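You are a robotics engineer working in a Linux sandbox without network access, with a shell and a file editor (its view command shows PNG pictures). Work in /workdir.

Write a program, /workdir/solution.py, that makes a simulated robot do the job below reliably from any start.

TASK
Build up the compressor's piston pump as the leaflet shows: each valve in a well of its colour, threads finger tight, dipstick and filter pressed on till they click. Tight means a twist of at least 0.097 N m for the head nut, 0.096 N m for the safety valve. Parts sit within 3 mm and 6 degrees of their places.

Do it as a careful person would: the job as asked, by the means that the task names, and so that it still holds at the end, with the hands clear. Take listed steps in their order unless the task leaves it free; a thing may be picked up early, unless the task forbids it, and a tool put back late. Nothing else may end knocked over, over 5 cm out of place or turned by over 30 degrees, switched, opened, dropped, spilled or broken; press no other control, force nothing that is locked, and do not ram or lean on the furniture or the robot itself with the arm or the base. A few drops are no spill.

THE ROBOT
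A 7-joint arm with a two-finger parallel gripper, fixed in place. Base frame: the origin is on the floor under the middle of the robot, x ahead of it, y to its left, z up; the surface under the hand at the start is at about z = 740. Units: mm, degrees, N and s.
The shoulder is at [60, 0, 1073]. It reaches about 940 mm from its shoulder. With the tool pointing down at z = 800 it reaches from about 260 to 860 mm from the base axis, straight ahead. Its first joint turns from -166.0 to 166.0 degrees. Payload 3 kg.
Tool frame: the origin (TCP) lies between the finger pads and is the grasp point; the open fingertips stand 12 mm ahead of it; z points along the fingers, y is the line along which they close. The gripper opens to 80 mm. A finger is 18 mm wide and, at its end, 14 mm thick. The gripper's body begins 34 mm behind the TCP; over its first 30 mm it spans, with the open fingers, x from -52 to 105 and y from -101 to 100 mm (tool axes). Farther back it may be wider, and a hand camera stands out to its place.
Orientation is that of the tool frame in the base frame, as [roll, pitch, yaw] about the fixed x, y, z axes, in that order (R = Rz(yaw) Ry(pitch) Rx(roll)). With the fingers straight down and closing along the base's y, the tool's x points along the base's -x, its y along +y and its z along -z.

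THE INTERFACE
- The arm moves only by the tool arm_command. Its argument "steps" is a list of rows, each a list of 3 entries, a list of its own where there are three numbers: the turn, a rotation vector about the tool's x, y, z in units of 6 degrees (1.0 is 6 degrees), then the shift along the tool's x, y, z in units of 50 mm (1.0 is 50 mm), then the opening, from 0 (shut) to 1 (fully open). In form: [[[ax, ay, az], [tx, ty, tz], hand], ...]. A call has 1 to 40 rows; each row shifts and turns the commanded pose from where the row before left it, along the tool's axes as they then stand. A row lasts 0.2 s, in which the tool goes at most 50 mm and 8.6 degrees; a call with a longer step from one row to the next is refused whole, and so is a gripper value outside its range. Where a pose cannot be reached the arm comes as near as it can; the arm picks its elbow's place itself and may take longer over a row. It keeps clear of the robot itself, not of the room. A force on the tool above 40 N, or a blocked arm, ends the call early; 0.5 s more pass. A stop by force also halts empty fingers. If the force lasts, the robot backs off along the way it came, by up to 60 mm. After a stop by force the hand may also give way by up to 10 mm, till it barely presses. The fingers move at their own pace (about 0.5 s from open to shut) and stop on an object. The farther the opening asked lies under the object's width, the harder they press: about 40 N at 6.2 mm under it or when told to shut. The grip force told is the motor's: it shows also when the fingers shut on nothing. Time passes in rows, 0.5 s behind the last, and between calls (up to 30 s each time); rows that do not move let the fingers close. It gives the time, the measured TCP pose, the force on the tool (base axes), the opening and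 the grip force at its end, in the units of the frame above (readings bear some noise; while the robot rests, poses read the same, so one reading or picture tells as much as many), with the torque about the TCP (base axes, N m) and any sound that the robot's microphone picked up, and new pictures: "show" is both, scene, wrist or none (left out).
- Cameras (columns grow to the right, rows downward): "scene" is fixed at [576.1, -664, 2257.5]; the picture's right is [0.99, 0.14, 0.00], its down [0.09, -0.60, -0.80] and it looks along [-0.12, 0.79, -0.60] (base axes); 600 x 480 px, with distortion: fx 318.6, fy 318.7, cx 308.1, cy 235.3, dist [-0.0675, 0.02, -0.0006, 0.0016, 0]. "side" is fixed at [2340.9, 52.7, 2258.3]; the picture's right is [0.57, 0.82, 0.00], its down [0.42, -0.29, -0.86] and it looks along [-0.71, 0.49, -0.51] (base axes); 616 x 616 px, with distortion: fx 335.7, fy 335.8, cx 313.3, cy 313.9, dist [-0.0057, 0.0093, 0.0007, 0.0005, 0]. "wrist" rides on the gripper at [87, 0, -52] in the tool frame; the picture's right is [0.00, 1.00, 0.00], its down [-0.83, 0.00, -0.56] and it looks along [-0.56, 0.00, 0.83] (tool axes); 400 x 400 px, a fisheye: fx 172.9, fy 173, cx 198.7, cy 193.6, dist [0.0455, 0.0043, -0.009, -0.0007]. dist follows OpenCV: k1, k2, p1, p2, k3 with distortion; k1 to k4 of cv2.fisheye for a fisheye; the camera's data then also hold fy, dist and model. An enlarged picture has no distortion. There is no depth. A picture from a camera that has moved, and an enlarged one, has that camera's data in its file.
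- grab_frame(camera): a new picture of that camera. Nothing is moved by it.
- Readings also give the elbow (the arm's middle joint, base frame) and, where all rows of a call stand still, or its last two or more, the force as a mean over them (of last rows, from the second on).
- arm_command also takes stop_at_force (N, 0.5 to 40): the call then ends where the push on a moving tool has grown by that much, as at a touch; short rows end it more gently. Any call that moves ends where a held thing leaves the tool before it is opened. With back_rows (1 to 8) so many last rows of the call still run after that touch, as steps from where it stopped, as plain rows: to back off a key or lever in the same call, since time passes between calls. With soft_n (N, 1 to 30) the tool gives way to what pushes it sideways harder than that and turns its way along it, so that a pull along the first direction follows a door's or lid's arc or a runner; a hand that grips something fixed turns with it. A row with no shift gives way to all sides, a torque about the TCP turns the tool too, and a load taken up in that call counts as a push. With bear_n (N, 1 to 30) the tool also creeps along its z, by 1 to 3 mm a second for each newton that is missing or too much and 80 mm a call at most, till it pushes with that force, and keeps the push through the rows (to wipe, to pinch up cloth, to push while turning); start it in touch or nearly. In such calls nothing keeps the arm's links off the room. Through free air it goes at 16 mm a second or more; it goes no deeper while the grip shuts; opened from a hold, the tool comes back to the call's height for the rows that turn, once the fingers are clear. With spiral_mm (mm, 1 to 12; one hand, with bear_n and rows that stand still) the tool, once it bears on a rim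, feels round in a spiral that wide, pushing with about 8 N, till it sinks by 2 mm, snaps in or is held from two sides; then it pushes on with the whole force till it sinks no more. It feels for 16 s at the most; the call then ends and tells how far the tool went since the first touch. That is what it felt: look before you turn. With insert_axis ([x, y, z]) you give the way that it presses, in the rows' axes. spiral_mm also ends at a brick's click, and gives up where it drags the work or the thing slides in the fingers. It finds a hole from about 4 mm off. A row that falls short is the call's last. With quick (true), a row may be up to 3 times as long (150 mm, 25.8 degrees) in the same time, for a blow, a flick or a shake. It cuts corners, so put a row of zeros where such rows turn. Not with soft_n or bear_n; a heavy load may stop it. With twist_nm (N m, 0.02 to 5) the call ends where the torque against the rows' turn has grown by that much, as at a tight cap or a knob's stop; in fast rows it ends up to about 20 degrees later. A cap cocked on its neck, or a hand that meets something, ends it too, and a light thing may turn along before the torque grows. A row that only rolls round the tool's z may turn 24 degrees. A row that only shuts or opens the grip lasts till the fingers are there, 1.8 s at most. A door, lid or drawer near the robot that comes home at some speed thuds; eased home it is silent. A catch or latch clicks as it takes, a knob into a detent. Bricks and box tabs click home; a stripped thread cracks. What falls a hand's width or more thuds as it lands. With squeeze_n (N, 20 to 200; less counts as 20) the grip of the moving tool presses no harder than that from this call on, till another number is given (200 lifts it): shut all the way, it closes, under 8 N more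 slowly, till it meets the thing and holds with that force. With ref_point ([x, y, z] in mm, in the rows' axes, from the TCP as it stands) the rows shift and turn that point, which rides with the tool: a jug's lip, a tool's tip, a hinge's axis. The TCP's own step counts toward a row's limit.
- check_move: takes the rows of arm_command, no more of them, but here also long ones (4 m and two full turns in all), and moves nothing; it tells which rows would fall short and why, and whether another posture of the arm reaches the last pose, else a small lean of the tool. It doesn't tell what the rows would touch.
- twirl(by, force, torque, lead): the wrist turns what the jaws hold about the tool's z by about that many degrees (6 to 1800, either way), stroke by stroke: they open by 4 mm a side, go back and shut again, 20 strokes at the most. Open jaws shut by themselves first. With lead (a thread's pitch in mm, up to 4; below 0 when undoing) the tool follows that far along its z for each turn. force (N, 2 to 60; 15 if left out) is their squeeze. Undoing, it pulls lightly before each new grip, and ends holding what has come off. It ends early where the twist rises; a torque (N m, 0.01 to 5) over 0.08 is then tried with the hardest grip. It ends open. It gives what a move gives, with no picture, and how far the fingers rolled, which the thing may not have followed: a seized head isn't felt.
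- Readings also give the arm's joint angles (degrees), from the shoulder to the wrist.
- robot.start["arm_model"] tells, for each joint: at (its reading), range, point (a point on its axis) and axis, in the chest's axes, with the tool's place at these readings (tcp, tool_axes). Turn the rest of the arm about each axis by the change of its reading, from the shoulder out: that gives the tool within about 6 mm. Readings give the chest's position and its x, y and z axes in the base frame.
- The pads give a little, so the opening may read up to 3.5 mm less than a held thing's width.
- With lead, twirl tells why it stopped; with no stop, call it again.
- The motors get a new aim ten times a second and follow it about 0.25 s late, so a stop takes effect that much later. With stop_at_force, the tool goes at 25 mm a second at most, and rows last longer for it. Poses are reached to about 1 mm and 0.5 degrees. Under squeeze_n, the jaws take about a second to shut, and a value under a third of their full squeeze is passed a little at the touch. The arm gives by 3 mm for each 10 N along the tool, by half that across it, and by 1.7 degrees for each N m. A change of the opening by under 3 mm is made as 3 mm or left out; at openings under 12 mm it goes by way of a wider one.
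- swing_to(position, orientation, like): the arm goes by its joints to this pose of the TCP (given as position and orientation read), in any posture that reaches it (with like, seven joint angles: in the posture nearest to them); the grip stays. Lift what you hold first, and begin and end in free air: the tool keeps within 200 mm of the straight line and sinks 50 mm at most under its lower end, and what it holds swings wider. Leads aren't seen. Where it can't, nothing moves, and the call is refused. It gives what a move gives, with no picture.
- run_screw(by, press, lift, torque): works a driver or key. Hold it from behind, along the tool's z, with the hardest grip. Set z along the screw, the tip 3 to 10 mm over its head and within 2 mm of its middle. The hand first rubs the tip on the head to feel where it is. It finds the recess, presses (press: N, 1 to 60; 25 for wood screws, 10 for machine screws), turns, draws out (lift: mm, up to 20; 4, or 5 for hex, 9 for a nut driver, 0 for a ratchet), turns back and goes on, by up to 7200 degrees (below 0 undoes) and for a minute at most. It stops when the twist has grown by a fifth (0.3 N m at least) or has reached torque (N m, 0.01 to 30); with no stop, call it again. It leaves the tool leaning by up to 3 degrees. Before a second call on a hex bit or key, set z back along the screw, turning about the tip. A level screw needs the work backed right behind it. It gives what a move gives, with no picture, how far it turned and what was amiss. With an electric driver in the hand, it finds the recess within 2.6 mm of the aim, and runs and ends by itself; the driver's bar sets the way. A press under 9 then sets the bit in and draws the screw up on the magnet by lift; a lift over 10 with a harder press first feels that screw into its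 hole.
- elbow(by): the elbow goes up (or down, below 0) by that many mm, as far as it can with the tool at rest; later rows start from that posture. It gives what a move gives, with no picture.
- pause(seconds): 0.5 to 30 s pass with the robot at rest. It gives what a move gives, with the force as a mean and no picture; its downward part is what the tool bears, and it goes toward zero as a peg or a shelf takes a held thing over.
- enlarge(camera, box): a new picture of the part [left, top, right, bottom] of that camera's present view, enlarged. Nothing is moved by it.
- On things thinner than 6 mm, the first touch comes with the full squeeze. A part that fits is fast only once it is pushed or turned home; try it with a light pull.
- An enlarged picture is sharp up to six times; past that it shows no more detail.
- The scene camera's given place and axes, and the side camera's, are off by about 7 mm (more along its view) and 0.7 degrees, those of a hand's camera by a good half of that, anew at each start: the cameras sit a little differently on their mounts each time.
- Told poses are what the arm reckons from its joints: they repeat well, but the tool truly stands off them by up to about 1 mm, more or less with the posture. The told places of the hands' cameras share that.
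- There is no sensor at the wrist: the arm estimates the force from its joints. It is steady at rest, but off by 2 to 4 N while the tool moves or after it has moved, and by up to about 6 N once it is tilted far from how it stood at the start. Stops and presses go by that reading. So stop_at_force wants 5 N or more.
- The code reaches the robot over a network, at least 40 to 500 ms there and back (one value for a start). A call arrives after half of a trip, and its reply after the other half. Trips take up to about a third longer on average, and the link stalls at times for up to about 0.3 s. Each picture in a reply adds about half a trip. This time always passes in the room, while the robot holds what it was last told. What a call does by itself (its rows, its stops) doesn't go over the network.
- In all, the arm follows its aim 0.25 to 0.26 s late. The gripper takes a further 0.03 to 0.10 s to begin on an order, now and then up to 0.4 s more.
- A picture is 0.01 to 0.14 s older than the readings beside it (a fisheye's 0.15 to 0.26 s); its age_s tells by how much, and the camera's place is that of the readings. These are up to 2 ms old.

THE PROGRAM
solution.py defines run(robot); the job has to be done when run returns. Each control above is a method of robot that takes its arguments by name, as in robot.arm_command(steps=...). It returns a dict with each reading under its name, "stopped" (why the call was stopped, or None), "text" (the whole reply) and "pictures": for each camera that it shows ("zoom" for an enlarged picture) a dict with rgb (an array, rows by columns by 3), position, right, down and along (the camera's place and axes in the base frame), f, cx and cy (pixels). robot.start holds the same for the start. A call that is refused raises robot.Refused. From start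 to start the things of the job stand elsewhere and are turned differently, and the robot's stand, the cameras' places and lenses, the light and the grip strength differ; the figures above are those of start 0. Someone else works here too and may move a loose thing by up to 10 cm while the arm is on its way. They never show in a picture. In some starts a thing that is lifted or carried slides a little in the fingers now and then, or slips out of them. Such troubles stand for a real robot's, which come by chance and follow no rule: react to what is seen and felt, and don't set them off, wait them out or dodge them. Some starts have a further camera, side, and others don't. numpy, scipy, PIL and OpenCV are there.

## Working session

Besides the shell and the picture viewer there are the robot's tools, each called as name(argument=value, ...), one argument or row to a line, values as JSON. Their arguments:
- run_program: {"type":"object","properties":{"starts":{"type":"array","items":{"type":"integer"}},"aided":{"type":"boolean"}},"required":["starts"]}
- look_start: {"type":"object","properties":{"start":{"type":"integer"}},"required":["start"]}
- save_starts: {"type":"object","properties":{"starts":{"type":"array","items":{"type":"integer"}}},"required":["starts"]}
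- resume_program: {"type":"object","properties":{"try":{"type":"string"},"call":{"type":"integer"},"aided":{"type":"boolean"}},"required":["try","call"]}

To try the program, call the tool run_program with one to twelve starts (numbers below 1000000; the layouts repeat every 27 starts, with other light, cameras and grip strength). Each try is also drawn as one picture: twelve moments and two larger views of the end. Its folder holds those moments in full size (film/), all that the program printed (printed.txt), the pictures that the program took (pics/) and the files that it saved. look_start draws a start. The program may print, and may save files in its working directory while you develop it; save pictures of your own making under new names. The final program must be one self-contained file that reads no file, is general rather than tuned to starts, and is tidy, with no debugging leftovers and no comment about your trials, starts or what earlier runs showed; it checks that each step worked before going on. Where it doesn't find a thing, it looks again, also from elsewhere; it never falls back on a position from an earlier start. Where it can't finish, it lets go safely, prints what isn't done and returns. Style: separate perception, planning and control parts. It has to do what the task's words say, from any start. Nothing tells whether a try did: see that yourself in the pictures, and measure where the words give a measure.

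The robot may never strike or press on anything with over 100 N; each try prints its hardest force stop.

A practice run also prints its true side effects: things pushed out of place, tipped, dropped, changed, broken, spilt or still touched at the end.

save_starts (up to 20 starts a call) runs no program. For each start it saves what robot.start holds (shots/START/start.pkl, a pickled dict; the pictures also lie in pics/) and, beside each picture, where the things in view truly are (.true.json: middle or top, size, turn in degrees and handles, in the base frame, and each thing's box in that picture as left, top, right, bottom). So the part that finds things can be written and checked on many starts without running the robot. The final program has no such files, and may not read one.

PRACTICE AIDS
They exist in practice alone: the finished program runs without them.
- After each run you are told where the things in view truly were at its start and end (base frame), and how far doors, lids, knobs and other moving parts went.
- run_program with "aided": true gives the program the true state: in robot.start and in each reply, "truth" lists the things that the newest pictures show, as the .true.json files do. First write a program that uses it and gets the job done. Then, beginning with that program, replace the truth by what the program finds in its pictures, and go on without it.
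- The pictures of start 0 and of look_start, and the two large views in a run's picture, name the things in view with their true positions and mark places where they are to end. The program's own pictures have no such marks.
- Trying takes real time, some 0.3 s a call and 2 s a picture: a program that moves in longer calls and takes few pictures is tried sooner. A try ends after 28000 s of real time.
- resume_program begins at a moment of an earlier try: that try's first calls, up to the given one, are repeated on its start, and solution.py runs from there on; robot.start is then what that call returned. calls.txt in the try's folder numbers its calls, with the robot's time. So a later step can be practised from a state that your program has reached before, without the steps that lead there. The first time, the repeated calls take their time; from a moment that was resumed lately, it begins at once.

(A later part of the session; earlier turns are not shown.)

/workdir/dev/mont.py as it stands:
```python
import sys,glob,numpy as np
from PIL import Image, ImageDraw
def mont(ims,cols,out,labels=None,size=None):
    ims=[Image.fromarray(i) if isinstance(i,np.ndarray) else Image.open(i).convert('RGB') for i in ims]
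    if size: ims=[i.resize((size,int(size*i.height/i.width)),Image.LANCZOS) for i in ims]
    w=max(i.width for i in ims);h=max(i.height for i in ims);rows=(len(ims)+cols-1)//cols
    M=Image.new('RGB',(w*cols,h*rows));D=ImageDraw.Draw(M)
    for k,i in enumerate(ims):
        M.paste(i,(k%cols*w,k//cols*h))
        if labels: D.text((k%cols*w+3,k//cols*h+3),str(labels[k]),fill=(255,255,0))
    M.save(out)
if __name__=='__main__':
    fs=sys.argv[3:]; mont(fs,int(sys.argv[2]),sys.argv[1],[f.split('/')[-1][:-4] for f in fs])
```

```bash
cd /workdir && cat src/d_perception.py src/e_planning.py src/f_control.py
```

```text
# ======================================================================================
# Perception
# ======================================================================================

class Picture:
    """An undistorted picture from the hand camera, with the hand as it stood then."""

    def __init__(self, data, tool, mount, opening):
        self.rgb = data["rgb"]
        self.focal, self.centre = data["f"], np.array([data["cx"], data["cy"]])
        self.tool, self.camera = tool, tool @ mount
        self.hand = Body(hand_shape(opening), tool)
        self.smooth = cv2.GaussianBlur(self.rgb.astype(np.float32), (0, 0), 0.7)

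    def pixels(self, points):
        """Where points that are given in the camera's frame show."""
        return self.focal * points[..., :2] / np.maximum(points[..., 2:], 1.0) + self.centre

    def project(self, points):
        return self.pixels(self.camera.inverse() @ points)

    def contains(self, pixels, margin=3):
        size = np.array(self.rgb.shape[1::-1])
        return np.all((pixels > margin) & (pixels < size - 1 - margin), axis=-1)

    def shows(self, points, bodies=()):
        """Tells for each point whether it is in view, past the hand and these bodies."""
        seen = self.contains(self.project(points))
        is_hand = any(body.shape is self.hand.shape for body in bodies)
        for body in bodies if is_hand else (self.hand, *bodies):
            seen &= ~body.hides(points, self.camera.p)
        return seen

    def on_level(self, pixels, z):
        """The points at this height that show at these pixels."""
        rays = np.c_[(pixels - self.centre) / self.focal, np.ones(len(pixels))] @ self.camera.R.T
        return self.camera.p + rays * (z - self.camera.p[2]) / np.minimum(rays[:, 2:], -1e-3)


def sample(image, pixels):
    """An image's values at a table of pixels."""
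    pixels = pixels.astype(np.float32)
    return cv2.remap(image, pixels[..., 0], pixels[..., 1], cv2.INTER_LINEAR,
                     borderMode=cv2.BORDER_REPLICATE)


class Sight:
    """The edges of one body that one picture should show, and where it does show them.

    The edges are kept in a frame that moves with the body; placements are that frame's.
    """

    def __init__(self, picture, body, others=(), frame=None):
        self.picture = picture
        edges = body.shape.edges_from(body.pose.inverse() @ picture.camera.p)
        edges = edges[picture.shows(body.pose @ edges[:, :3], [body, *others])]
        inner = Pose() if frame is None else frame.inverse() @ body.pose
        self.edges = np.c_[inner @ edges[:, :3], edges[:, 3:6] @ inner.R.T, edges[:, 6]]
        self.found = np.zeros(len(edges), bool)
        self.spots = self.normals = np.zeros((len(edges), 2))
        self.reach = 0.0

    def trace(self, placement):
        """The edges' pixels and inward normals, for a body so placed in the camera's frame."""
        pixels = self.picture.pixels(placement @ self.edges[:, :3])
        ahead = self.picture.pixels(placement @ (self.edges[:, :3] + 0.1 * self.edges[:, 3:6]))
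        return pixels, unit(ahead - pixels)[:, ::-1] * (1, -1)

    def scores(self, placement, steps, slack):
        """How well the edges match, to within a slack in mm, after each of these nudges."""
        turns = placement.R @ turn(steps[:, 3:])
        edges = self.edges[::1 + len(self.edges) // 150]
        points = np.einsum("hij,nj->hni", turns, edges[:, :3]) + (placement @ steps[:, None, :3])
        pixels = self.picture.pixels(points)
        ahead = self.picture.pixels(points + np.einsum("hij,nj->hni", turns, edges[:, 3:6]))
        width = max(1.5, slack * self.picture.focal / np.median(points[..., 2]))
        across = width * unit(ahead - pixels)[..., ::-1] * (1, -1)
        step = (sample(self.picture.smooth, pixels + across)
                - sample(self.picture.smooth, pixels - across))
        strength = np.sqrt((step ** 2).mean(2)) * (step.sum(2) * edges[:, 6] >= 0)
        return (strength ** 2 / (strength ** 2 + 15 ** 2) * self.picture.contains(pixels)).mean(1)

    def search(self, placement, reach):
        """Looks across each edge, this many mm each way, for a step in colour."""
        pixels, self.normals = self.trace(placement)
        depth = np.median((placement @ self.edges[:, :3])[:, 2])
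        self.reach = float(np.clip(reach * self.picture.focal / depth, 2.5, 30))
        offsets = np.arange(-self.reach, self.reach + 0.1, 0.5)
        lines = pixels[:, None] + offsets[:, None] * self.normals[:, None]
        beside = self.normals[:, None, ::-1] * (1, -1)
        profiles = np.mean([sample(self.picture.smooth, lines + k * beside) for k in (-1, 0, 1)], 0)
        steps, offsets = profiles[:, 2:] - profiles[:, :-2], offsets[1:-1]
        strength = np.sqrt((steps ** 2).mean(2)) * (steps.sum(2) * self.edges[:, 6:] >= 0)
        before, here, after = strength[:, :-2], strength[:, 1:-1], strength[:, 2:]
        peaks = here * ((here >= before) & (here >= after))
        best = np.argmax(np.sqrt(peaks) * np.exp(-(offsets[1:-1] / self.reach) ** 2), axis=1)
        before, here, after, peak = (a[np.arange(len(best)), best]
                                     for a in (before, here, after, peaks))
        fine = np.clip((before - after) / np.minimum(before - 2 * here + after, -1e-6), -2, 2) / 4
        self.spots = pixels + (offsets[best + 1] + fine)[:, None] * self.normals
        self.found = (peak > 2.5) & self.picture.contains(self.spots)

    def errors(self, placement):
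        """How many pixels each edge lies off the step that was found for it."""
        pixels = self.picture.pixels(placement @ self.edges[:, :3])
        return ((pixels - self.spots) * self.normals).sum(1)[self.found]


def fit_edges(sights, placements, spread, reaches):
    """Finds the numbers for which placements(numbers) lays each sight's edges on its picture.

    The numbers are expected within about the spread of zero; a spread of zero fixes one.
    Returns them, and for each sight the share of its edges that then agree with the picture.
    """
    spread = np.array(spread, float)
    free, numbers = np.flatnonzero(spread), np.zeros(len(spread))
    used = [i for i, sight in enumerate(sights) if len(sight.edges) > 5]
    if not used:
        return numbers, np.zeros(len(sights))

    def errors(values):
        placed = placements(values)
        return np.concatenate([sights[i].errors(placed[i]) for i in used])

    for reach in reaches:
        placed = placements(numbers)
        for i in used:
            sights[i].search(placed[i], reach)
        scale = np.concatenate([np.full(sights[i].found.sum(), max(0.6, sights[i].reach / 5))
                                for i in used])
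        now = errors(numbers)
        slopes = np.array([errors(numbers + 0.01 * step) - now
                           for step in np.eye(len(spread))[free]]).T / 0.01
        change, prior = np.zeros(len(free)), 1 / spread[free] ** 2
        for _ in range(6):
            weighted = slopes.T / (1 + ((now + slopes @ change) / scale) ** 2) / (4 * scale) ** 2
            change = -np.linalg.solve(weighted @ slopes + np.diag(prior),
                                      weighted @ now + prior * numbers[free])
        numbers[free] += change
    agreement = np.zeros(len(sights))
    for i in used:
        off = np.abs(sights[i].errors(placements(numbers)[i]))
        agreement[i] = (off < max(1.0, sights[i].reach / 3)).sum() / len(sights[i].edges)
    return numbers, agreement


def refine(body, pictures, spread, others=(), frame=None):
    """Moves a body a little, along and about a frame's axes or its own, to match the pictures.

    Returns its pose and the share of its edges that agree.
    """
    frame = frame or body.pose
    inner = frame.inverse() @ body.pose
    for reaches in ((3, 2, 1.2), (0.8, 0.5)):
        sights = [Sight(picture, Body(body.shape, frame @ inner), others, frame)
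                  for picture in pictures]
        views = [picture.camera.inverse() @ frame for picture in pictures]
        step, agreement = fit_edges(sights, lambda s: [view.nudged(s) for view in views],
                                    spread, reaches)
        frame = frame.nudged(step)
    return frame @ inner, np.average(agreement, weights=[len(s.edges) + 1e-9 for s in sights])


def locate(body, pictures, spread, others=(), frame=None, slack=1.2):
    """Like refine, for a body that may be anywhere within the spread."""
    frame = frame or body.pose
    sights = [Sight(picture, body, others, frame) for picture in pictures]
    sights = [sight for sight in sights if len(sight.edges) > 5]
    if not sights:
        return body.pose, 0.0
    steps = np.random.default_rng(0).uniform(-1, 1, (3000, 6)) * spread
    steps[0], steps[1:500] = 0, steps[1:500] / 3
    scores = sum(sight.scores(sight.picture.camera.inverse() @ frame, steps, slack)
                 for sight in sights)
    fits = []
    for _ in range(4):
        step = steps[np.argmax(scores)]
        scores[np.all(np.abs(steps - step) <= np.array(spread) / 4, axis=1)] = 0
        moved = frame.nudged(step)
        guess = Body(body.shape, moved @ frame.inverse() @ body.pose)
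        fits.append(refine(guess, pictures, spread, others, moved))
    return max(fits, key=lambda fit: fit[1])


def rough_mount(picture):
    """Where the hand camera sits, to about a millimetre, from a picture of the fingers."""
    hand, agreement = locate(picture.hand, [picture], (9, 9, 24, 0, 0, 0), frame=picture.camera)
    return hand.inverse() @ picture.camera, agreement


def calibrate(mount, pump, finger_pictures, pump_pictures):
    """Finds how the hand camera truly sits, and the pump's pose, from pictures of both."""
    for reaches in ((3, 2, 2), (2, 1.2, 0.7, 0.5, 0.5)):
        for picture in finger_pictures + pump_pictures:
            picture.camera = picture.tool @ mount
        sights = [Sight(picture, Body(PUMP, pump)) for picture in pump_pictures]
        sights += [Sight(picture, picture.hand) for picture in finger_pictures]

        def placements(numbers):
            camera, placed = mount.nudged(numbers[:6]), pump.nudged(numbers[6:12])
            sags = numbers[12:].reshape(-1, 3)
            return ([(picture.tool.shifted(sag) @ camera).inverse() @ placed
                     for picture, sag in zip(pump_pictures, sags)]
                    + [camera.inverse()] * len(finger_pictures))

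        spread = [6, 6, 6, 1, 1, 1, 8, 8, 8, 0, 0, 4] + [0.3] * 3 * len(pump_pictures)
        numbers, agreement = fit_edges(sights, placements, spread, reaches)
        mount, pump = mount.nudged(numbers[:6]), pump.nudged(numbers[6:12])
    return mount, pump, agreement


# ======================================================================================
# Planning
# ======================================================================================

SHOULDER = np.array([60.0, 0.0, 1073.0])
ALOFT = 1030.0  # the tool travels at this height, over everything on the bench
EASY_TWIST = 45.0  # the middle of the wrist's range, as a twist against the arm's bearing


def polar_pose(angle, radius, height, twist=0.0, lean=0.0):
    """A tool pose as seen from the shoulder. A lean above zero points the fingers outward."""
    position = SHOULDER * (1, 1, 0) + radius * heading(angle) + height * Z
    return Pose(position, turn(angle * Z) @ turn(-lean * Y) @ fingers_down(twist))


def twist_of(tool):
    """How far the hand is turned about its fingers, against the arm's bearing."""
    upright = turn(swing(tool.R[:, 2], -Z)) @ tool.R
    return wrap(bearing(-upright[:, 0]) - bearing(tool.p - SHOULDER) - EASY_TWIST) + EASY_TWIST


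class Kinematics:
    """The arm's chain of joints, and its postures with the elbow up."""

    MARGIN = 6.0
    LEAST_BEND = 35.0  # an elbow that is straighter than this follows badly

    def __init__(self, start):
        model = start["arm_model"]
        chest = Pose(start["chest position"], np.array(start["chest axes"]).T)
        self.zero, self.range = np.array(model["at"]), np.array(model["range"], float)
        self.range += (self.MARGIN, -self.MARGIN)
        self.range[3, 0] = self.LEAST_BEND
        self.points, self.axes = chest @ model["point"], np.array(model["axis"]) @ chest.R.T
        self.tool = chest @ Pose(model["tcp"], np.array(model["tool_axes"]).T)

    def chain(self, angles):
        """The joints' points and axes, and the tool's pose, at these angles."""
        moved, points, axes = Pose(), [], []
        for point, axis, change in zip(self.points, self.axes, np.radians(angles - self.zero)):
            points.append(moved @ point)
            axes.append(moved.R @ axis)
            rotation = cv2.Rodrigues(axis * change)[0]
            moved = moved @ Pose(point - rotation @ point, rotation)
        return np.array(points), np.array(axes), moved @ self.tool

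    def posture(self, tool):
        """The joint angles for a tool pose, or None where it is out of easy reach."""
        angles = np.array([bearing(tool.p - SHOULDER), 20, 0, 100, 0, 60, -twist_of(tool)])
        free = [0, 1, 3, 4, 5, 6]
        for _ in range(25):
            points, axes, reached = self.chain(angles)
            miss = np.r_[(tool.p - reached.p) / 300, cv2.Rodrigues(tool.R @ reached.R.T)[0][:, 0]]
            if np.abs(miss).max() < 1e-3:
                within = (angles >= self.range[:, 0]) & (angles <= self.range[:, 1])
                return angles if within.all() else None
            slopes = np.c_[np.cross(axes, reached.p - points) / 300, axes][free]
            step = np.degrees(np.linalg.solve(slopes @ slopes.T + 1e-4 * np.eye(6), slopes @ miss))
            angles[free] += step / max(1.0, np.abs(step).max() / 20)
        return None

    def wrist_balls(self, angles):
        """The middles of balls of WRIST_RADIUS that fill the forearm and the wrist."""
        points, axes, _ = self.chain(angles)
        elbow, wrist = points[3], points[5]
        return np.array([wrist + share * (elbow - wrist) + side * axes[5]
                         for share in (0, 0.15, 0.3, 0.45, 0.6) for side in (-35, 0, 40, 80)])

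    def aloft(self, tool):
        """The pose over this one from which the arm swings, and its posture."""
        inward = -heading(bearing(tool.p - SHOULDER))
        for shift in (0, 20, 40, 70, -40, -80, -120, 100, -170):
            above = tool.shifted(shift * inward + max(0.0, ALOFT - tool.p[2]) * Z)
            angles = self.posture(above)
            if angles is not None:
                return above, angles
        return None, None


WRIST_RADIUS = 53.0


# ======================================================================================
# Control
# ======================================================================================

class Trouble(Exception):
    """A step did not go as planned."""


def rows_through(start, poses, opening, step=40.0, degrees=8.0):
    """The rows of arm_command that take the tool straight from one pose to the next."""
    rows = []
    for goal in poses:
        rotation = turn_vector(start.R.T @ goal.R)
        count = max(1, int(np.ceil(max(np.linalg.norm(goal.p - start.p) / step,
                                       np.linalg.norm(rotation) / degrees))))
        for k in range(count):
            shift = (start.R @ turn(rotation * k / count)).T @ (goal.p - start.p) / count
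            rows.append([(rotation / count / 6).tolist(), (shift / 50).tolist(),
                         float(opening / FULL_OPENING)])
        start = goal
    return rows


class Arm:
    """Moves the tool and the fingers, and keeps the latest readings."""

    def __init__(self, robot):
        self.robot, self.kinematics = robot, Kinematics(robot.start)
        self.read(robot.start)
        self.aim = self.pose
        self.opening_aim = FULL_OPENING

    def read(self, reply):
        self.reply = reply
        axes = Rotation.from_euler("xyz", reply["orientation"], degrees=True).as_matrix()
        self.pose = Pose(reply["position"], axes)
        self.opening = reply["opening"]
        self.force = np.array(reply["ft_force"])
        self.angles = np.array(reply["joint angles"])

    def follow(self, poses, step=40.0, degrees=8.0, rest=0, **options):
        """Goes through these poses. Returns why it was stopped, or None."""
        poses = [*poses] + [poses[-1]] * rest
        rows = rows_through(self.aim, poses, self.opening_aim, step, degrees)
        for first in range(0, len(rows), 40):
            self.read(self.robot.arm_command(steps=rows[first:first + 40], show="none", **options))
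            if self.reply["stopped"]:
                self.aim = self.pose
                return self.reply["stopped"]
        self.aim = poses[-1]
        return None

    def move(self, *poses, **options):
        """Goes through these poses in free air."""
        stopped = self.follow(poses, rest=2, **options)
        miss, twist = np.linalg.norm(self.pose.p - self.aim.p), self.pose.angle_to(self.aim)
        if miss > 2.5 or twist > 1.5:
            self.aim = self.pose
        if stopped or miss > 12 or twist > 5:
            raise Trouble(f"the arm did not get through: {stopped or 'it fell short'}")

    def rise(self):
        if self.pose.p[2] < ALOFT - 20:
            above = self.kinematics.aloft(self.aim)[0] or self.aim.shifted((ALOFT - self.aim.p[2]) * Z)
            self.move(self.aim.shifted(max(0.0, ALOFT - 70 - self.aim.p[2]) * Z), above)

    def swing_to(self, goal, angles):
        orientation = Rotation.from_matrix(goal.R).as_euler("xyz", degrees=True)
        self.read(self.robot.swing_to(position=goal.p.tolist(), orientation=orientation.tolist(),
                                      like=angles.tolist()))
        self.aim = self.pose
        if self.reply["stopped"]:
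            raise Trouble(f"the arm did not get through: {self.reply['stopped']}")

    def travel(self, goal):
        """Goes up, across and down again, and arrives with the elbow up."""
        above, angles = self.kinematics.aloft(goal)
        if above is None:
            raise Trouble("a pose is out of reach")
        self.rise()
        try:
            self.swing_to(above, angles)
        except self.robot.Refused:
            for angle in np.linspace(bearing(self.pose.p - SHOULDER), angles[0], 4):
                via = polar_pose(angle, 520, ALOFT + 50, EASY_TWIST)
                self.swing_to(via, self.kinematics.posture(via))
            self.swing_to(above, angles)
        if np.linalg.norm(goal.p - above.p) > 1:
            self.move(goal.shifted(max(0.0, ALOFT - 70 - goal.p[2]) * Z), goal)

    def aim_for(self, goal, now=None):
        """The aim that brings the tool to the goal, given by how much it stands off its aim now."""
        now = now or self.pose
        return Pose(goal.p + self.aim.p - now.p, self.aim.R @ now.R.T @ goal.R)

    def set_opening(self, width, squeeze=200):
        self.opening_aim = min(width, FULL_OPENING)
        self.follow([self.aim], rest=2, squeeze_n=squeeze)


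class Eye:
    """Takes pictures with the hand camera."""

    def __init__(self, robot, arm):
        self.robot, self.arm = robot, arm
        self.lens = robot.start["pictures"]["wrist"]
        self.told_mounts = [arm.pose.inverse() @ self.told_pose(self.lens)]
        self.mount = self.told_mounts[0]

    @staticmethod
    def told_pose(data):
        axes = np.array([data["right"], data["down"], data["along"]]).T
        return Pose(data["position"], Rotation.from_matrix(axes).as_matrix())

    def look(self, points, margin=6.0):
        """An enlarged picture of these points, with a margin in pixels of the plain picture."""
        rays = (self.arm.pose @ self.mount).inverse() @ np.atleast_2d(points)
        angle = np.arctan2(np.linalg.norm(rays[:, :2], axis=1), rays[:, 2])
        angle = angle * (1 + sum(k * angle ** (2 * n + 2) for n, k in enumerate(self.lens["dist"])))
        centre = np.array([self.lens["cx"], self.lens["cy"]])
        pixels = np.clip(self.lens["f"] * angle[:, None] * unit(rays[:, :2]), -140, 140) + centre
        half = np.clip(np.ptp(pixels, axis=0).max() / 2 + margin, 28, 110)
        middle = np.clip((pixels.min(0) + pixels.max(0)) / 2, centre - 150 + half, centre + 150 - half)
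        return self.zoom(np.r_[middle - half, middle + half])

    def zoom(self, box):
        data = self.robot.enlarge(camera="wrist", box=[float(b) for b in box])["pictures"]["zoom"]
        told = self.told_pose(data)
        if len(self.told_mounts) < 12:
            self.told_mounts.append(self.arm.pose.inverse() @ told)
        axes = Rotation.from_matrix([mount.R for mount in self.told_mounts]).mean().as_matrix()
        told_mount = Pose(np.mean([mount.p for mount in self.told_mounts], axis=0), axes)
        opening = self.arm.opening if self.arm.opening < FULL_OPENING - 1 else FULL_OPENING - 0.1
        return Picture(data, told @ told_mount.inverse(), self.mount, opening)
```

```bash
cd /workdir && cat dev/x0.py dev/xr.py dev/x10.py dev/x11.py dev/x12.py dev/s1.py dev/wrapper.py dev/build.sh dev/lib.py dev/v.py
```

```text
def setup(robot,pump):
    arm=Arm(robot); eye=Eye(robot,arm)
    b=bearing(arm.pose.p-SHOULDER); g=from_polar([b,560,1080,0,0,0])
    arm.read(robot.swing_to(position=g.p.tolist(),orientation=Rotation.from_matrix(g.R).as_euler('xyz',degrees=True).tolist(),like=[b,10,0,100,0,70,0])); arm.aim=arm.pose; print(arm.reply['joint angles'])
    arm.set_opening(80)
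    f=eye.zoom([105,170,295,340]); eye.mount,a=rough_mount(f)
    F=[eye.look(arm.pose@np.array([[x,s*y,z] for x in(-9,9) for y in (40,54) for z in(-6,12)]),4) for s in(1,-1)]
    P=[]; b=bearing(pump.p-SHOULDER)
    for k,rel in enumerate((-50,20,90,160)):
        g=Pose(pump.p+Z*175+heading(b+rel)*35,fingers_down(b+rel))
        arm.travel(g); P.append(eye.look(pump@np.array([[x,y,z] for x in(-70,70) for y in(-30,30) for z in(0,50)]+[[105,0,-55]]))); tag('pump')
    eye.mount,pump,ag=calibrate(eye.mount,pump,F,P); print('mount',eye.mount.p,'pump',pump.p,pump.yaw,ag)
    tag('cal',mount=(eye.mount.p,eye.mount.R),pump=(pump.p,pump.R))
    return arm,eye,pump
def all_truth(robot):
    T=[]
    for e in TAP.log:
        for o in e.get('reply',{}).get('truth') or []:
            T=[t for t in T if t['name']!=o['name'] or (o['name'] in('head nut','intake valve','delivery valve') and np.linalg.norm(np.subtract(t['centre'],o['centre']))>8)]+[o]
    return T
def P6(p): return np.r_[p.p,turn_vector(p.R)]
def rd(arm,t=''):
    r=arm.reply; print(f'  [{TAP.n}] {t}: p',arm.pose.p,'err',arm.pose.p-arm.aim.p,'F',arm.force,'T',np.array(r['ft_torque']),'op',arm.opening,r['finger_force'],r['stopped'] or '',{k:v for k,v in r.items() if 'sound' in k or 'hear' in k} or '')
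class Exp:
    def __init__(s,robot,pump):
        s.robot=robot; s.arm,s.eye,s.pump=setup(robot,pump); s.fixed=[Body(PUMP,s.pump)]
    def truth(s,name,near=None):
        T=[t for t in all_truth(s.robot) if t['name']==name]
        return min(T,key=lambda t:np.linalg.norm(np.subtract(t['centre'][:2],near)) if near is not None else 0)
    def look(s,body,t='',pad=1.,more=()):
        p=s.eye.look(np.vstack([body.pose@(body.shape.skin(100)*pad),*more]),8); tag(t,pose=(body.pose.p,body.pose.R)); return p
    def pick(s,shape,pose,grasp,width,squeeze,spread=(3,3,1.5,0,0,3),open_=16):
        "grasp: tool pose in part frame"
        a=s.arm; a.opening_aim=min(80,width+open_)
        a.travel((pose@grasp).shifted(Z*50))
        p=s.look(Body(shape,pose),'hover'); pose,ag=locate(Body(shape,pose),[p],spread); print('hover',pose.p,pose.yaw,ag)
        g=pose@grasp; a.move(g.shifted(Z*25),rest=1); st=a.follow([g],step=3,rest=2,stop_at_force=10); rd(a,'down')
        p=s.look(Body(shape,pose),'at'); p2,ag=refine(Body(shape,pose),[p],spread); print('at',p2.p,p2.yaw,ag,'in hand',P6(grasp.inverse().inverse()@p.tool.inverse()@p2))
        a.set_opening(0,squeeze); rd(a,'shut')
        a.move(a.aim.shifted(Z*30),step=10,rest=2); rd(a,'lift')
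        return s.inhand(shape,p.tool.inverse()@p2,grasp)
    def inhand(s,shape,held,grasp,spread=(3,.5,3,1,5,1)):
        a=s.arm; p=s.look(Body(shape,a.pose@held),'inhand')
        q,ag=locate(Body(shape,p.tool@held),[p],spread,s.fixed,p.tool); held=p.tool.inverse()@q; tag('fit',pose=(q.p,q.R)); print('held',P6(grasp@held),ag); s.pic=p
        return held
    def align(s,shape,held,grasp,seat,entry,spread=(3,.5,6,1,5,1)):
        a=s.arm; seat=s.pump@seat
        a.travel((seat@held.inverse()).shifted(Z*(entry+45))); a.move((seat@held.inverse()).shifted(Z*(entry+24)),step=8,rest=2)
        for k,h in enumerate((12,4,None)):
            held=s.inhand(shape,held,grasp,spread if k==0 else np.array(spread)/3); goal=seat@held.inverse(); print('  off',P6(seat.inverse()@s.pic.tool@held)-[0,0,entry,0,0,0])
            if h: a.move(a.aim_for(goal.shifted(Z*(entry+h)),s.pic.tool),step=4,rest=2)
        return held,a.aim_for(goal,s.pic.tool)
    def place(s,shape,held,grasp,seat,entry,stop=0.,force=10,step=1.5,**kw):
        a=s.arm; held,goal=s.align(shape,held,grasp,seat,entry,**kw); seat=s.pump@seat
        for h in (max(stop,entry-3),stop):
            st=a.follow([goal.shifted(Z*h)],step=step,rest=2,stop_at_force=force); rd(a,'insert'); print('   part at',P6(seat.inverse()@a.pose@held))
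            if st: break
        return held
    def release(s,shape,seat,width,up=60,spread=(1.5,1.5,4,1,1,1)):
        a=s.arm; a.set_opening(width); rd(a,'open'); a.move(a.aim.shifted(Z*up),step=15,rest=2)
        b=Body(shape,s.pump@seat); p=s.look(b,'done'); q,ag=locate(b,[p],spread,s.fixed); print('done',P6(b.pose.inverse()@q),ag); s.fixed.append(b)
    def best(s,pose,grasps):
        return min(grasps,key=lambda g:max(abs(to_polar(pose@g)[3]-52),abs(to_polar(s.pump@g)[3]-52)))
    def round_pick(s,name,shape,near,z,az_seat,width,squeeze,period=0,spread=(3,3,1.5,0,0,0),foot=740,**kw):
        t=s.truth(name,near); pose=level(t,foot); b=bearing(pose.p-SHOULDER)
        azs=np.arange(-180,180,5.) if not period else np.arange(0,360,period)+t['yaw']
        def cost(az):
            h=hand_shape(width+16); pts=Pose(pose.p+Z*z,fingers_down(az))@Shape(h.solids+CAMERA_SOLIDS).skin(8)
            return abs(wrap(az-b-40))/20-min(15,min(f.distance(pts).min() for f in s.fixed))
        az=min(azs,key=cost)
        az_seat=min(az_seat,key=lambda a:abs(to_polar(s.pump@G(0,a))[3]-52))
        pose=Pose.level(pose.p,az-az_seat); g=G(z,az_seat)
        return s.pick(shape,pose,g,width,squeeze,spread,**kw),g
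def G(z,az,x=0): return Pose([x,0,z],fingers_down(az))
def level(t,z): return Pose.level([*t['centre'][:2],z],t['yaw'])
class Res(Exp):
    def __init__(s,robot,layers):
        s.robot=robot; s.arm=Arm(robot); s.arm.opening_aim=min(80,s.arm.opening); e=s.eye=Eye.__new__(Eye); e.robot=robot; e.arm=s.arm; e.lens=STATE['lens']
        e.told_mounts=[Pose(*STATE['tm'])]*12; e.mount=Pose(*STATE['cal']['mount']); s.pump=Pose(*STATE['cal']['pump'])
        TAP.log[0]['reply']['truth']=STATE['truth']
        s.fixed=[Body(PUMP,s.pump)]+[Body(sh,s.pump@Pose(p)) for sh,p in layers]
LAYERS=[(COPPER_GASKET,(0,0,0)),(VALVE_PLATE,(0,0,1.5)),(HEAD_GASKET,(0,0,11.5)),(HEAD,(0,0,13))]
def lean(g,a): return g@Pose(axes=turn(a*Y))
def tr(name): print('   truth',[(np.round(t['centre'],1).tolist(),t['yaw'],t.get('tilt')) for t in TAP.last_truth if t['name']==name and t['centre'][2]>790])
def said(x,r): a=x.arm; a.read(r); a.aim=a.pose; a.opening_aim=a.opening; print(TAP.n,r['text'][:700].replace('\n',' | '))
def said(x,r,t=''):
    a=x.arm; a.read(r); a.aim=a.pose; a.opening_aim=a.opening
    print(TAP.n,t,r['clock'],(x.pump.inverse()@a.pose).p,'az %.0f'%bearing((x.pump.inverse()@a.pose).R[:,0]*-1+0*X),'q7',r['joint angles'][6],'F',a.force,'T',r['ft_torque'][2],'op',a.opening,{k:v for k,v in r.items() if k not in ('text','clock','position','orientation','ft_force','mean force','ft_torque','opening','finger_force','joint angles','elbow','chest position','chest axes','truth','pictures')})
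def extra(r): return {k:v for k,v in r.items() if k not in ('text','clock','position','orientation','ft_force','mean force','ft_torque','opening','finger_force','joint angles','elbow','chest position','chest axes','truth','pictures','stopped') and 'allow' not in k} or ''
def rd(arm,t=''):
    r=arm.reply; print(f'  [{TAP.n}] {t}: z %.1f'%(arm.pose.p[2]-852),'err',arm.pose.p-arm.aim.p,'F',arm.force,'op',arm.opening,(r['stopped'] or '')[:25],extra(r))
def push(x,goal,steps,dz=.7,limit=32):
    a=x.arm
    for k in range(steps):
        a.follow([a.aim.shifted(-Z*dz)]); rd(a,'push')
        if a.force[2]>limit or a.reply['stopped']: break
def push(x,goal,steps,dz=1.5,limit=32,axis=-Z):
    a=x.arm; start=a.aim
    for k in range(steps):
        g=start.shifted(axis*dz*(k+1)); a.follow([g]); r=a.reply
        if r['stopped']: rd(a,'push'); return
        a.aim=g; print('   push z %.1f'%(a.pose.p[2]-852),a.force,r.get('heard',''))
        if a.force[2]>limit: break
    a.follow([start],step=5,rest=2); rd(a,'back')
def run(robot):
    x=Res(robot,LAYERS); a=x.arm; a.opening_aim=18.5
    a.move(a.aim.shifted(Z*60),rest=1)
    print('--- safety valve')
    held,g=x.round_pick('safety valve',SAFETY_VALVE,(149,754),24,(120,180,240),17,40,period=60,spread=(3,3,1.5,0,0,8),foot=771)
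    seat=Pose([24,0,42.2])
    x.place(SAFETY_VALVE,held,g,seat,10,stop=3,step=.6,force=6,spread=(3,.5,6,1,5,1))
    def sv(): x.look(Body(SAFETY_VALVE,x.pump@seat.shifted(Z*4)),'sv',1.3); return [(t['centre'][2],t['yaw']) for t in TAP.last_truth if t['name']=='safety valve']
    print(sv()); here=x.pump.inverse()@a.pose; az=bearing(-here.R[:,0]); z=here.p[2]-.5; d=0
    def at(z,d): return x.pump@Pose([*here.p[:2],z],fingers_down(az+d))
    n=0
    for k in range(30):
        if n==0: z-=1.25*(d+60)/360
        a.follow([at(z,-60)],degrees=20,rest=1,squeeze_n=200); o=a.opening; F=a.force
        d=60; a.set_opening(23); s=sv(); print(k,'z %.1f'%z,o,F,s,extra(a.reply))
        if k and abs(wrap(s[0][1]-last))<30: n+=1
        last=s[0][1]
        if n>4: break
        a.follow([at(z,d)],degrees=20); a.set_opening(0)
    a.move(a.aim.shifted(Z*60),rest=1)
def run(robot):
    x=Res(robot,LAYERS+[(SAFETY_VALVE,(24,0,44)),(FILTER_BASE,(-17,0,55))]); a=x.arm
    def tz(n): return [(t['centre'],t['tilt']) for t in TAP.last_truth if t['name']==n]
    x.look(x.fixed[-1],'base',1.2)
    print('--- element')
    held,g=x.round_pick('pleated element',ELEMENT,(679,162),22,(0,180),36,20)
    seat=Pose([-17,0,59.3])
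    held=x.place(ELEMENT,held,g,seat,14,stop=-1,step=.8,force=6,spread=(3,.5,6,1,5,0))
    x.release(ELEMENT,seat,46,spread=(1.5,1.5,4,1,1,0)); print(tz('pleated element'))
    print('--- cover')
    held,g=x.round_pick('filter cover',COVER,(501,216),20,(0,180),50,40)
    held=x.place(COVER,held,g,seat,22,stop=-1,step=.8,force=6,spread=(3,.5,6,1,5,0))
    x.look(Body(COVER,a.pose@held),'on',1.2); print(tz('filter cover'))
    push(x,None,14); x.look(Body(COVER,a.pose@held),'pushed',1.2); print(tz('filter cover'))
    x.release(COVER,seat,60,spread=(1.5,1.5,4,1,1,0)); print(tz('filter cover'))
    print('--- dipstick')
    t=x.truth('pump dipstick'); c=np.array(t['centre']); a.opening_aim=34
    a.travel(Pose(c+Z*70,fingers_down(bearing(c-SHOULDER)))); p=x.eye.look(c+np.array([[40,40,0],[-40,-40,0],[40,-40,0],[-40,40,0]]))
    def lying(h): return Pose([*c[:2],751.],turn(h*Z)@turn(-95*Y))   # h: heading of the tip
    pose,ag=max((locate(Body(DIPSTICK,lying(h)),[p],(2,5,5,10,4,0)) for h in range(0,360,20)),key=lambda f:f[1]); print(pose.p,pose.R[:,2],ag)
    d=unit(-pose.R[:,2]*(1,1,0)); h=bearing(d); print('tip heading',h)
    grip=pose@np.array([0,0,22.]); R=fingers_down(h); R=turn(-45*np.cross(Z,d))@R; print(R[:,2],R[:,0])
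    g=Pose([*grip[:2],756.5],R); a.travel(g.shifted(Z*40)); p=x.look(Body(DIPSTICK,pose),'hover'); pose,ag=locate(Body(DIPSTICK,pose),[p],(1,3,3,4,3,0)); print(pose.p,pose.R[:,2],ag,a.reply['joint angles'])
    a.follow([g],step=3,rest=2,stop_at_force=8); rd(a,'down'); p=x.look(Body(DIPSTICK,pose),'at'); held=p.tool.inverse()@pose; print(held.p,held.R[:,2])
    a.set_opening(0,200); rd(a,'shut'); a.move(a.aim.shifted(Z*40),step=10,rest=2)
    def inhand(held):
        p=x.look(Body(DIPSTICK,a.pose@held),'inhand'); q,ag=locate(Body(DIPSTICK,p.tool@held),[p],(2,1,2,1,5,1),x.fixed,p.tool); held=p.tool.inverse()@q; print('held',held.p,held.R[:,2],ag); return held,p
    held,p=inhand(held)
    for k in (-1,1):
        seat=x.pump@Pose(OIL_HOLE,turn((90+90*k)*Z)); goal=seat@held.inverse()
        if (goal.R[:,2]@x.pump.R[:,0])<0: break
    print(x.pump.R.T@goal.R)
    a.travel(goal.shifted(Z*75))
    for hgt in (50,41,None):
        held,p=inhand(held); goal=seat@held.inverse(); print('  off',P6(seat.inverse()@p.tool@held),a.reply['joint angles'])
        if hgt: a.move(a.aim_for(goal.shifted(Z*hgt),p.tool),step=5,rest=2)
    goal=a.aim_for(goal,p.tool)
    for hgt in (25,12,-1):
        st=a.follow([goal.shifted(Z*hgt)],step=2,rest=2,stop_at_force=6); rd(a,'insert'); print('   part at',P6(seat.inverse()@a.pose@held)); x.look(Body(DIPSTICK,a.pose@held),'in',1.2)
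        if st: break
    push(x,None,14); held,p=inhand(held); print('   part at',P6(seat.inverse()@a.pose@held),tz('pump dipstick'))
    a.set_opening(34); a.move(a.aim.nudged(np.array([0,0,-50.,0,0,0])),rest=2); x.look(Body(DIPSTICK,seat),'done',1.2); print(tz('pump dipstick'))
def run(robot):
    x=Res(robot,LAYERS+[(SAFETY_VALVE,(24,0,44)),(FILTER_BASE,(-17,0,55))]); a=x.arm
    def tz(n): return [(t['centre'],t['tilt']) for t in TAP.last_truth if t['name']==n]
    print('--- dipstick')
    t=x.truth('pump dipstick'); c=np.array(t['centre']); a.opening_aim=34
    a.travel(Pose(c+Z*70,fingers_down(bearing(c-SHOULDER)))); p=x.eye.look(c+np.array([[40,40,0],[-40,-40,0],[40,-40,0],[-40,40,0]]))
    def lying(h): return Pose([*c[:2],751.],turn(h*Z)@turn(-95*Y))   # h: heading of the tip
    pose,ag=max((locate(Body(DIPSTICK,lying(h)),[p],(2,5,5,10,4,0)) for h in range(0,360,20)),key=lambda f:f[1]); print(pose.p,pose.R[:,2],ag)
    d=unit(-pose.R[:,2]*(1,1,0)); h=bearing(d); print('tip heading',h)
    grip=pose@np.array([0,0,22.]); R=fingers_down(h+180); R=turn(-45*np.cross(Z,d))@R; print(R[:,2],R[:,0])
    g=Pose([*grip[:2],756.5],R); b=bearing(c-SHOULDER); sw(x,from_polar([b,520,1080,0,0,0]),[b,10,0,100,0,70,0]); a.travel(from_polar([b,520,1080,170,0,0])); sw(x,Pose(g.p+Z*200,R),[b,-20,0,150,0,10,-180]); a.move(g.shifted(Z*40),rest=2); p=x.look(Body(DIPSTICK,pose),'hover'); pose,ag=locate(Body(DIPSTICK,pose),[p],(1,3,3,4,3,0)); print(pose.p,pose.R[:,2],ag,a.reply['joint angles'])
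    a.follow([g],step=3,rest=2,stop_at_force=8); rd(a,'down'); p=x.look(Body(DIPSTICK,pose),'at'); held=p.tool.inverse()@pose; print(held.p,held.R[:,2])
    a.set_opening(0,200); rd(a,'shut'); a.move(a.aim.shifted(Z*40),step=10,rest=2)
    def inhand(held):
        p=x.look(Body(DIPSTICK,a.pose@held),'inhand'); q,ag=locate(Body(DIPSTICK,p.tool@held),[p],(3,1,3,1,8,1),x.fixed,p.tool); held=p.tool.inverse()@q; print('held',held.p,held.R[:,2],ag); return held,p
    held,p=inhand(held)
    for k in (-1,1):
        seat=x.pump@Pose(OIL_HOLE,turn((90+90*k)*Z)); goal=seat@held.inverse()
        if (goal.R[:,2]@x.pump.R[:,0])<0: break
    print(x.pump.R.T@goal.R)
    a.move(a.aim.shifted(Z*220)); sw(x,goal.shifted(Z*250),[40,10,0,110,0,70,-90]); a.move(goal.shifted(Z*75),rest=2)
    for hgt in (50,41,None):
        held,p=inhand(held); goal=seat@held.inverse(); print('  off',P6(seat.inverse()@p.tool@held),a.reply['joint angles'])
        if hgt: a.move(a.aim_for(goal.shifted(Z*hgt),p.tool),step=5,rest=2)
    goal=a.aim_for(goal,p.tool)
    for hgt in (25,12,-1):
        st=a.follow([goal.shifted(Z*hgt)],step=2,rest=2,stop_at_force=6); rd(a,'insert'); print('   part at',P6(seat.inverse()@a.pose@held)); x.look(Body(DIPSTICK,a.pose@held),'in',1.2)
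        if st: break
    push(x,None,14); held,p=inhand(held); print('   part at',P6(seat.inverse()@a.pose@held),tz('pump dipstick'))
    a.set_opening(34); a.move(a.aim.nudged(np.array([0,0,-50.,0,0,0])),rest=2); x.look(Body(DIPSTICK,seat),'done',1.2); print(tz('pump dipstick'))

def sw(x,g,like):
    a=x.arm; t=a.reply['clock']; a.read(x.robot.swing_to(position=g.p.tolist(),orientation=Rotation.from_matrix(g.R).as_euler('xyz',degrees=True).tolist(),like=[float(v) for v in like])); a.aim=a.pose; print('swing %.1f'%(a.reply['clock']-t),a.reply['joint angles'],a.pose.p-g.p,a.opening)
def run(robot):
    arm=Arm(robot); eye=Eye(robot,arm)
    views=[(b,680,1080,0,14) for b in (90,65,40,15,-10)]+[(b,440,1080,0,14) for b in (10,45,80)]
    for k,(b,r,z,tw,l) in enumerate(views):
        t=arm.reply['clock']; arm.travel(polar_pose(b,r,z,tw,-l)); 
        if k==0:
            f=eye.zoom([105,170,295,340]); eye.mount,a=rough_mount(f); tag('fingers')
        eye.zoom([99,84,299,284]); tag('survey')
        if robot.start['clock']==0 and k in(0,5): print('%.1f'%(arm.reply['clock']-t),arm.angles,end=' ')
    print(round(a,2))


# ---------------- development wrapper (not part of the final program) ----------------
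import pickle as _pickle, time as _time, traceback as _tb
np.set_printoptions(precision=2,suppress=True,linewidth=200)
class _Tap:
    def __init__(s, robot):
        s._r=robot; s.start=robot.start; s.Refused=robot.Refused; s.log=[]; s.n=0; s.truth={}; s.pics=[]; s.notes=[]
        s.log.append(dict(name='start',args={},reply=s._strip(robot.start)))
    def _strip(s,r):
        if r.get('truth') is not None: s.last_truth=r['truth']
        r=dict(r); r['pictures']={c:{k:v for k,v in p.items() if k!='rgb'} for c,p in r.get('pictures',{}).items()}; return r
    def __getattr__(s,name):
        f=getattr(s._r,name)
        def call(**kw):
            s.n+=1
            try: r=f(**kw)
            except s.Refused as e:
                s.log.append(dict(name=name,args=kw,refused=str(e))); raise
            s.log.append(dict(name=name,args=kw,reply=s._strip(r))); return r
        return call
_zoom=Eye.zoom
def _tapped_zoom(self,box):
    p=_zoom(self,box); p.n=TAP.n
    TAP.log[-1]['pic']=dict(tool=(p.tool.p,p.tool.R),mount=(self.mount.p,self.mount.R),opening=self.arm.opening); return p
Eye.zoom=_tapped_zoom
def tag(_t,**kw): TAP.log[-1].setdefault("tags",[]).append((_t,kw))
_run=run
TAP=None
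def run(robot):
    global TAP
    TAP=_Tap(robot); t=_time.process_time()
    try: _run(TAP)
    finally:
        _pickle.dump(TAP.log,open('log.pkl','wb')); print('cpu %.0f s, %d calls'%(_time.process_time()-t,TAP.n))
#!/bin/bash
# build.sh [extra files]: dev build of solution.py
cd /workdir; cat src/*.py "$@" dev/wrapper.py > solution.py; python -c "import ast;ast.parse(open('/workdir/solution.py').read())"
"offline helpers: the program's code plus old logs as Pictures"
import sys,glob,pickle
sys.path.insert(0,'/workdir/dev')
import tools
from tools import loadrun,mont,R_of
import numpy as np
np.set_printoptions(precision=2,suppress=True,linewidth=200)
for f in sorted(glob.glob('/workdir/src/*.py')): exec(compile(open(f).read(),f,'exec'))
_th=np.arctan2(.5626,.8267)
NOM=Pose([86.45,0,-52.7],np.array([[0,1,0],[-np.cos(_th),0,-np.sin(_th)],[-np.sin(_th),0,np.cos(_th)]]).T)
def told(p):
    R=np.array([p['right'],p['down'],p['along']]).T; u,_,v=np.linalg.svd(R); return Pose(p['position'],u@v)
def old(p,mount=NOM,opening=None,nom=NOM):
    q=Picture(p,told(p)@nom.inverse(),mount,p.get('opening',80) if opening is None else opening); q.tag=p.get('tag'); return q
def show(pic,bodies=(),k=2,others=(),col=(255,0,255)):
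    im=cv2.resize(pic.rgb,None,fx=k,fy=k,interpolation=cv2.INTER_CUBIC)
    for b in bodies:
        s=Sight(pic,b,[o for o in list(bodies)+list(others) if o is not b])
        for u,v in pic.project(b.pose@s.edges[:,:3]):
            cv2.circle(im,(int(round((u+.5)*k-.5)),int(round((v+.5)*k-.5))),1,col,-1)
    return im
def rect(pic,pose,w,h,res):
    xs=(np.arange(int(w/res))+.5)*res-w/2; ys=h/2-(np.arange(int(h/res))+.5)*res
    a,b=np.meshgrid(xs,ys); uv=pic.project(pose@np.stack([a,b,0*a],-1)).astype(np.float32)
    return cv2.remap(pic.rgb,uv[...,0],uv[...,1],cv2.INTER_CUBIC)
def fitshape(build,x0,pose,pics,spread=(9,9,0,0,0,0),others=(),fixed=(),reaches=(1.5,1,.7,.5,.5,.4),sag=.4):
    "build(**params)->Shape; fits params, pose and a small shift of each picture"
    names=[k for k in x0 if k not in fixed]; x={k:v+(0 if k in fixed else .00137*(i+1)**1.3) for i,(k,v) in enumerate(x0.items())}; free=np.flatnonzero(spread)
    sags=np.zeros((len(pics),3)); nf=len(free); nn=len(names)
    for reach in reaches:
        sh=build(**x); J=[];E=[]
        for n,p in enumerate(pics):
            ps=pose.shifted(sags[n])
            eye=ps.inverse()@p.camera.p; all_=sh.edges_from(eye); mask=p.shows(ps@all_[:,:3],[Body(sh,ps),*others])
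            S=Sight(p,Body(sh,ps),others); pl=p.camera.inverse()@ps
            if len(S.edges)<5: continue
            S.search(pl,reach); e=S.errors(pl); cols=np.zeros((len(e),nf+nn+sags.size))
            for c,i in enumerate(free): cols[:,c]=(S.errors(pl.nudged(np.eye(6)[i]*1e-3))-e)/1e-3
            for i in range(3): cols[:,nf+nn+3*n+i]=(S.errors(p.camera.inverse()@ps.shifted(np.eye(3)[i]*1e-3))-e)/1e-3
            for c,k in enumerate(names):
                for h in(1e-5,-1e-5):
                    ed=build(**{**x,k:x[k]+h}).edges_from(eye)
                    if len(ed)==len(mask): break
                S.edges=ed[mask]; cols[:,nf+c]=(S.errors(pl)-e)/h
            J.append(cols); E.append(e)
        J=np.vstack(J);E=np.concatenate(E); d=np.zeros(J.shape[1])
        pr=np.r_[np.full(nf+nn,.5),np.full(sags.size,9/sag**2)]; cur=np.r_[np.zeros(nf+nn),sags.ravel()]
        for _ in range(8):
            w=1/(1+((E+J@d)/max(.6,reach))**2); H=(J.T*w)@J+np.diag(pr); d=-np.linalg.solve(H,(J.T*w)@E+pr*cur)
        st=np.zeros(6); st[free]=d[:nf]; pose=pose.nudged(st); sags+=d[nf+nn:].reshape(-1,3)
        for k,v in zip(names,d[nf:]): x[k]+=v
    sd=np.sqrt(np.diag(np.linalg.inv(H)))[nf:]
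    print('pose',pose.p,round(pose.yaw,2),'med',round(float(np.median(abs(E))),2),'sag',abs(sags).max(0),'\n   ',' '.join(f'{k}={x[k]:.2f}({s:.2f})' for k,s in zip(names,sd)))
    return build(**x),[pose.shifted(s) for s in sags]
def runpics(d,mount=None):
    "the run's enlarged pictures as Pictures, with tags"
    log=loadrun(d if '/' in d else glob.glob(f'/workdir/runs/{d}*')[0]); out=[]
    for n,e in enumerate(log):
        if 'pic' in e:
            q=Picture(e['reply']['pictures']['zoom'],Pose(*e['pic']['tool']),mount or Pose(*e['pic']['mount']),min(e['pic']['opening'],79.9))
            q.tags=dict(e.get('tags',[])); q.n=n; q.truth=e['reply'].get('truth'); q.file=e['reply']['pictures']['zoom']['file']; out.append(q)
    return out,log
"v.py run [from to] : montage of a run's enlarged pictures"
from lib import *
P,log=runpics(sys.argv[1]); a=int(sys.argv[2]) if len(sys.argv)>2 else 0; b=int(sys.argv[3]) if len(sys.argv)>3 else 9999
P=[p for p in P if a<=p.n<=b]; n=len(P); cols=2 if n<=4 else 3 if n<=6 else 4 if n<=12 else 6 if n<=30 else 8
mont([p.rgb for p in P],cols,'/workdir/view/a.png',[f'{p.n} {" ".join(p.tags)}' for p in P],size=min(500,1600//cols))
```

View /workdir/start0/pics/000_scene.png

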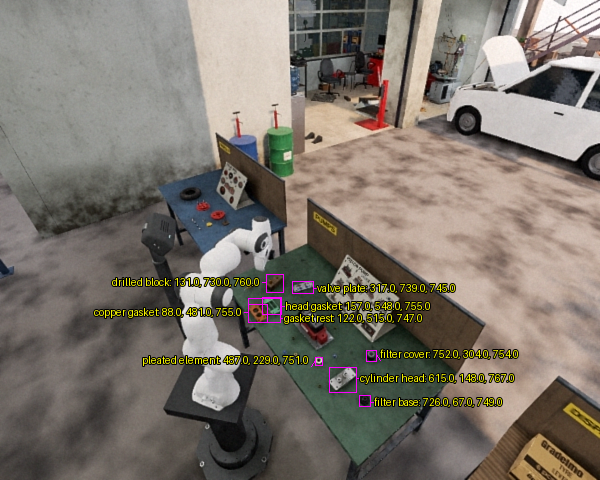

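```bash
cd /workdir/dev && cat tools.py && python v.py 026_start9 && ls ../runs | tail -20 && ls ../shots/0 ../shots/0/pics
```

```text
import sys,json,pickle,numpy as np,cv2
sys.path.insert(0,'/workdir/dev')
from base0 import *
from mont import mont
from PIL import Image
def loadpic(path):
    d=json.load(open(path[:-4]+'.json')); d={k:(np.array(v) if isinstance(v,list) else v) for k,v in d.items()}; d['rgb']=np.array(Image.open(path).convert('RGB')); return d
def rectify(pic,c,yaw,w,h,res):
    xs=(np.arange(int(w/res))+.5)*res-w/2; ys=h/2-(np.arange(int(h/res))+.5)*res
    X,Y=np.meshgrid(xs,ys); P=np.stack([X.ravel(),Y.ravel(),0*X.ravel()],-1)@Rz(yaw).T+c
    uv=project(pic,P).astype(np.float32).reshape(X.shape+(2,))
    return cv2.remap(pic['rgb'],uv[...,0],uv[...,1],cv2.INTER_CUBIC)
def grid(im,res,step=10):
    im=im.copy(); h,w=im.shape[:2]
    for k in range(-50,51):
        x=int(round(w/2+k*step/res-.5)); y=int(round(h/2+k*step/res-.5))
        col=(255,255,0) if k%5==0 else (0,255,255)
        if 0<=x<w: im[::4,x]=col
        if 0<=y<h: im[y,::4]=col
    return im
import glob,os
def loadrun(d):
    "log entries with rgb put back"
    log=pickle.load(open(d+'/log.pkl','rb'))
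    nums=sorted({int(os.path.basename(f).split('_')[0]) for f in glob.glob(d+'/pics/*.png')})
    es=[e for e in log if 'reply' in e and e['reply'].get('pictures')]
    if len(nums)!=len(es): print('mismatch',len(nums),len(es))
    for k,e in zip(nums,es):
        for c,p in e['reply']['pictures'].items():
            f=f'{d}/pics/{k:03d}_{c}.png'; p['file']=f
            if os.path.exists(f): p['rgb']=np.array(Image.open(f).convert('RGB'))
    return log
018_start2
019_start2
020_start2
021_start2
022_start2
023_start2
024_start2
025_start2
026_start10
026_start11
026_start12
026_start13
026_start14
026_start15
026_start16
026_start17
026_start18
026_start19
026_start20
026_start9
../shots/0:
pics
start.pkl

../shots/0/pics:
000_scene.json
000_scene.png
000_scene.true.json
000_side.json
000_side.png
000_side.true.json
000_wrist.json
000_wrist.png
000_wrist.true.json
```

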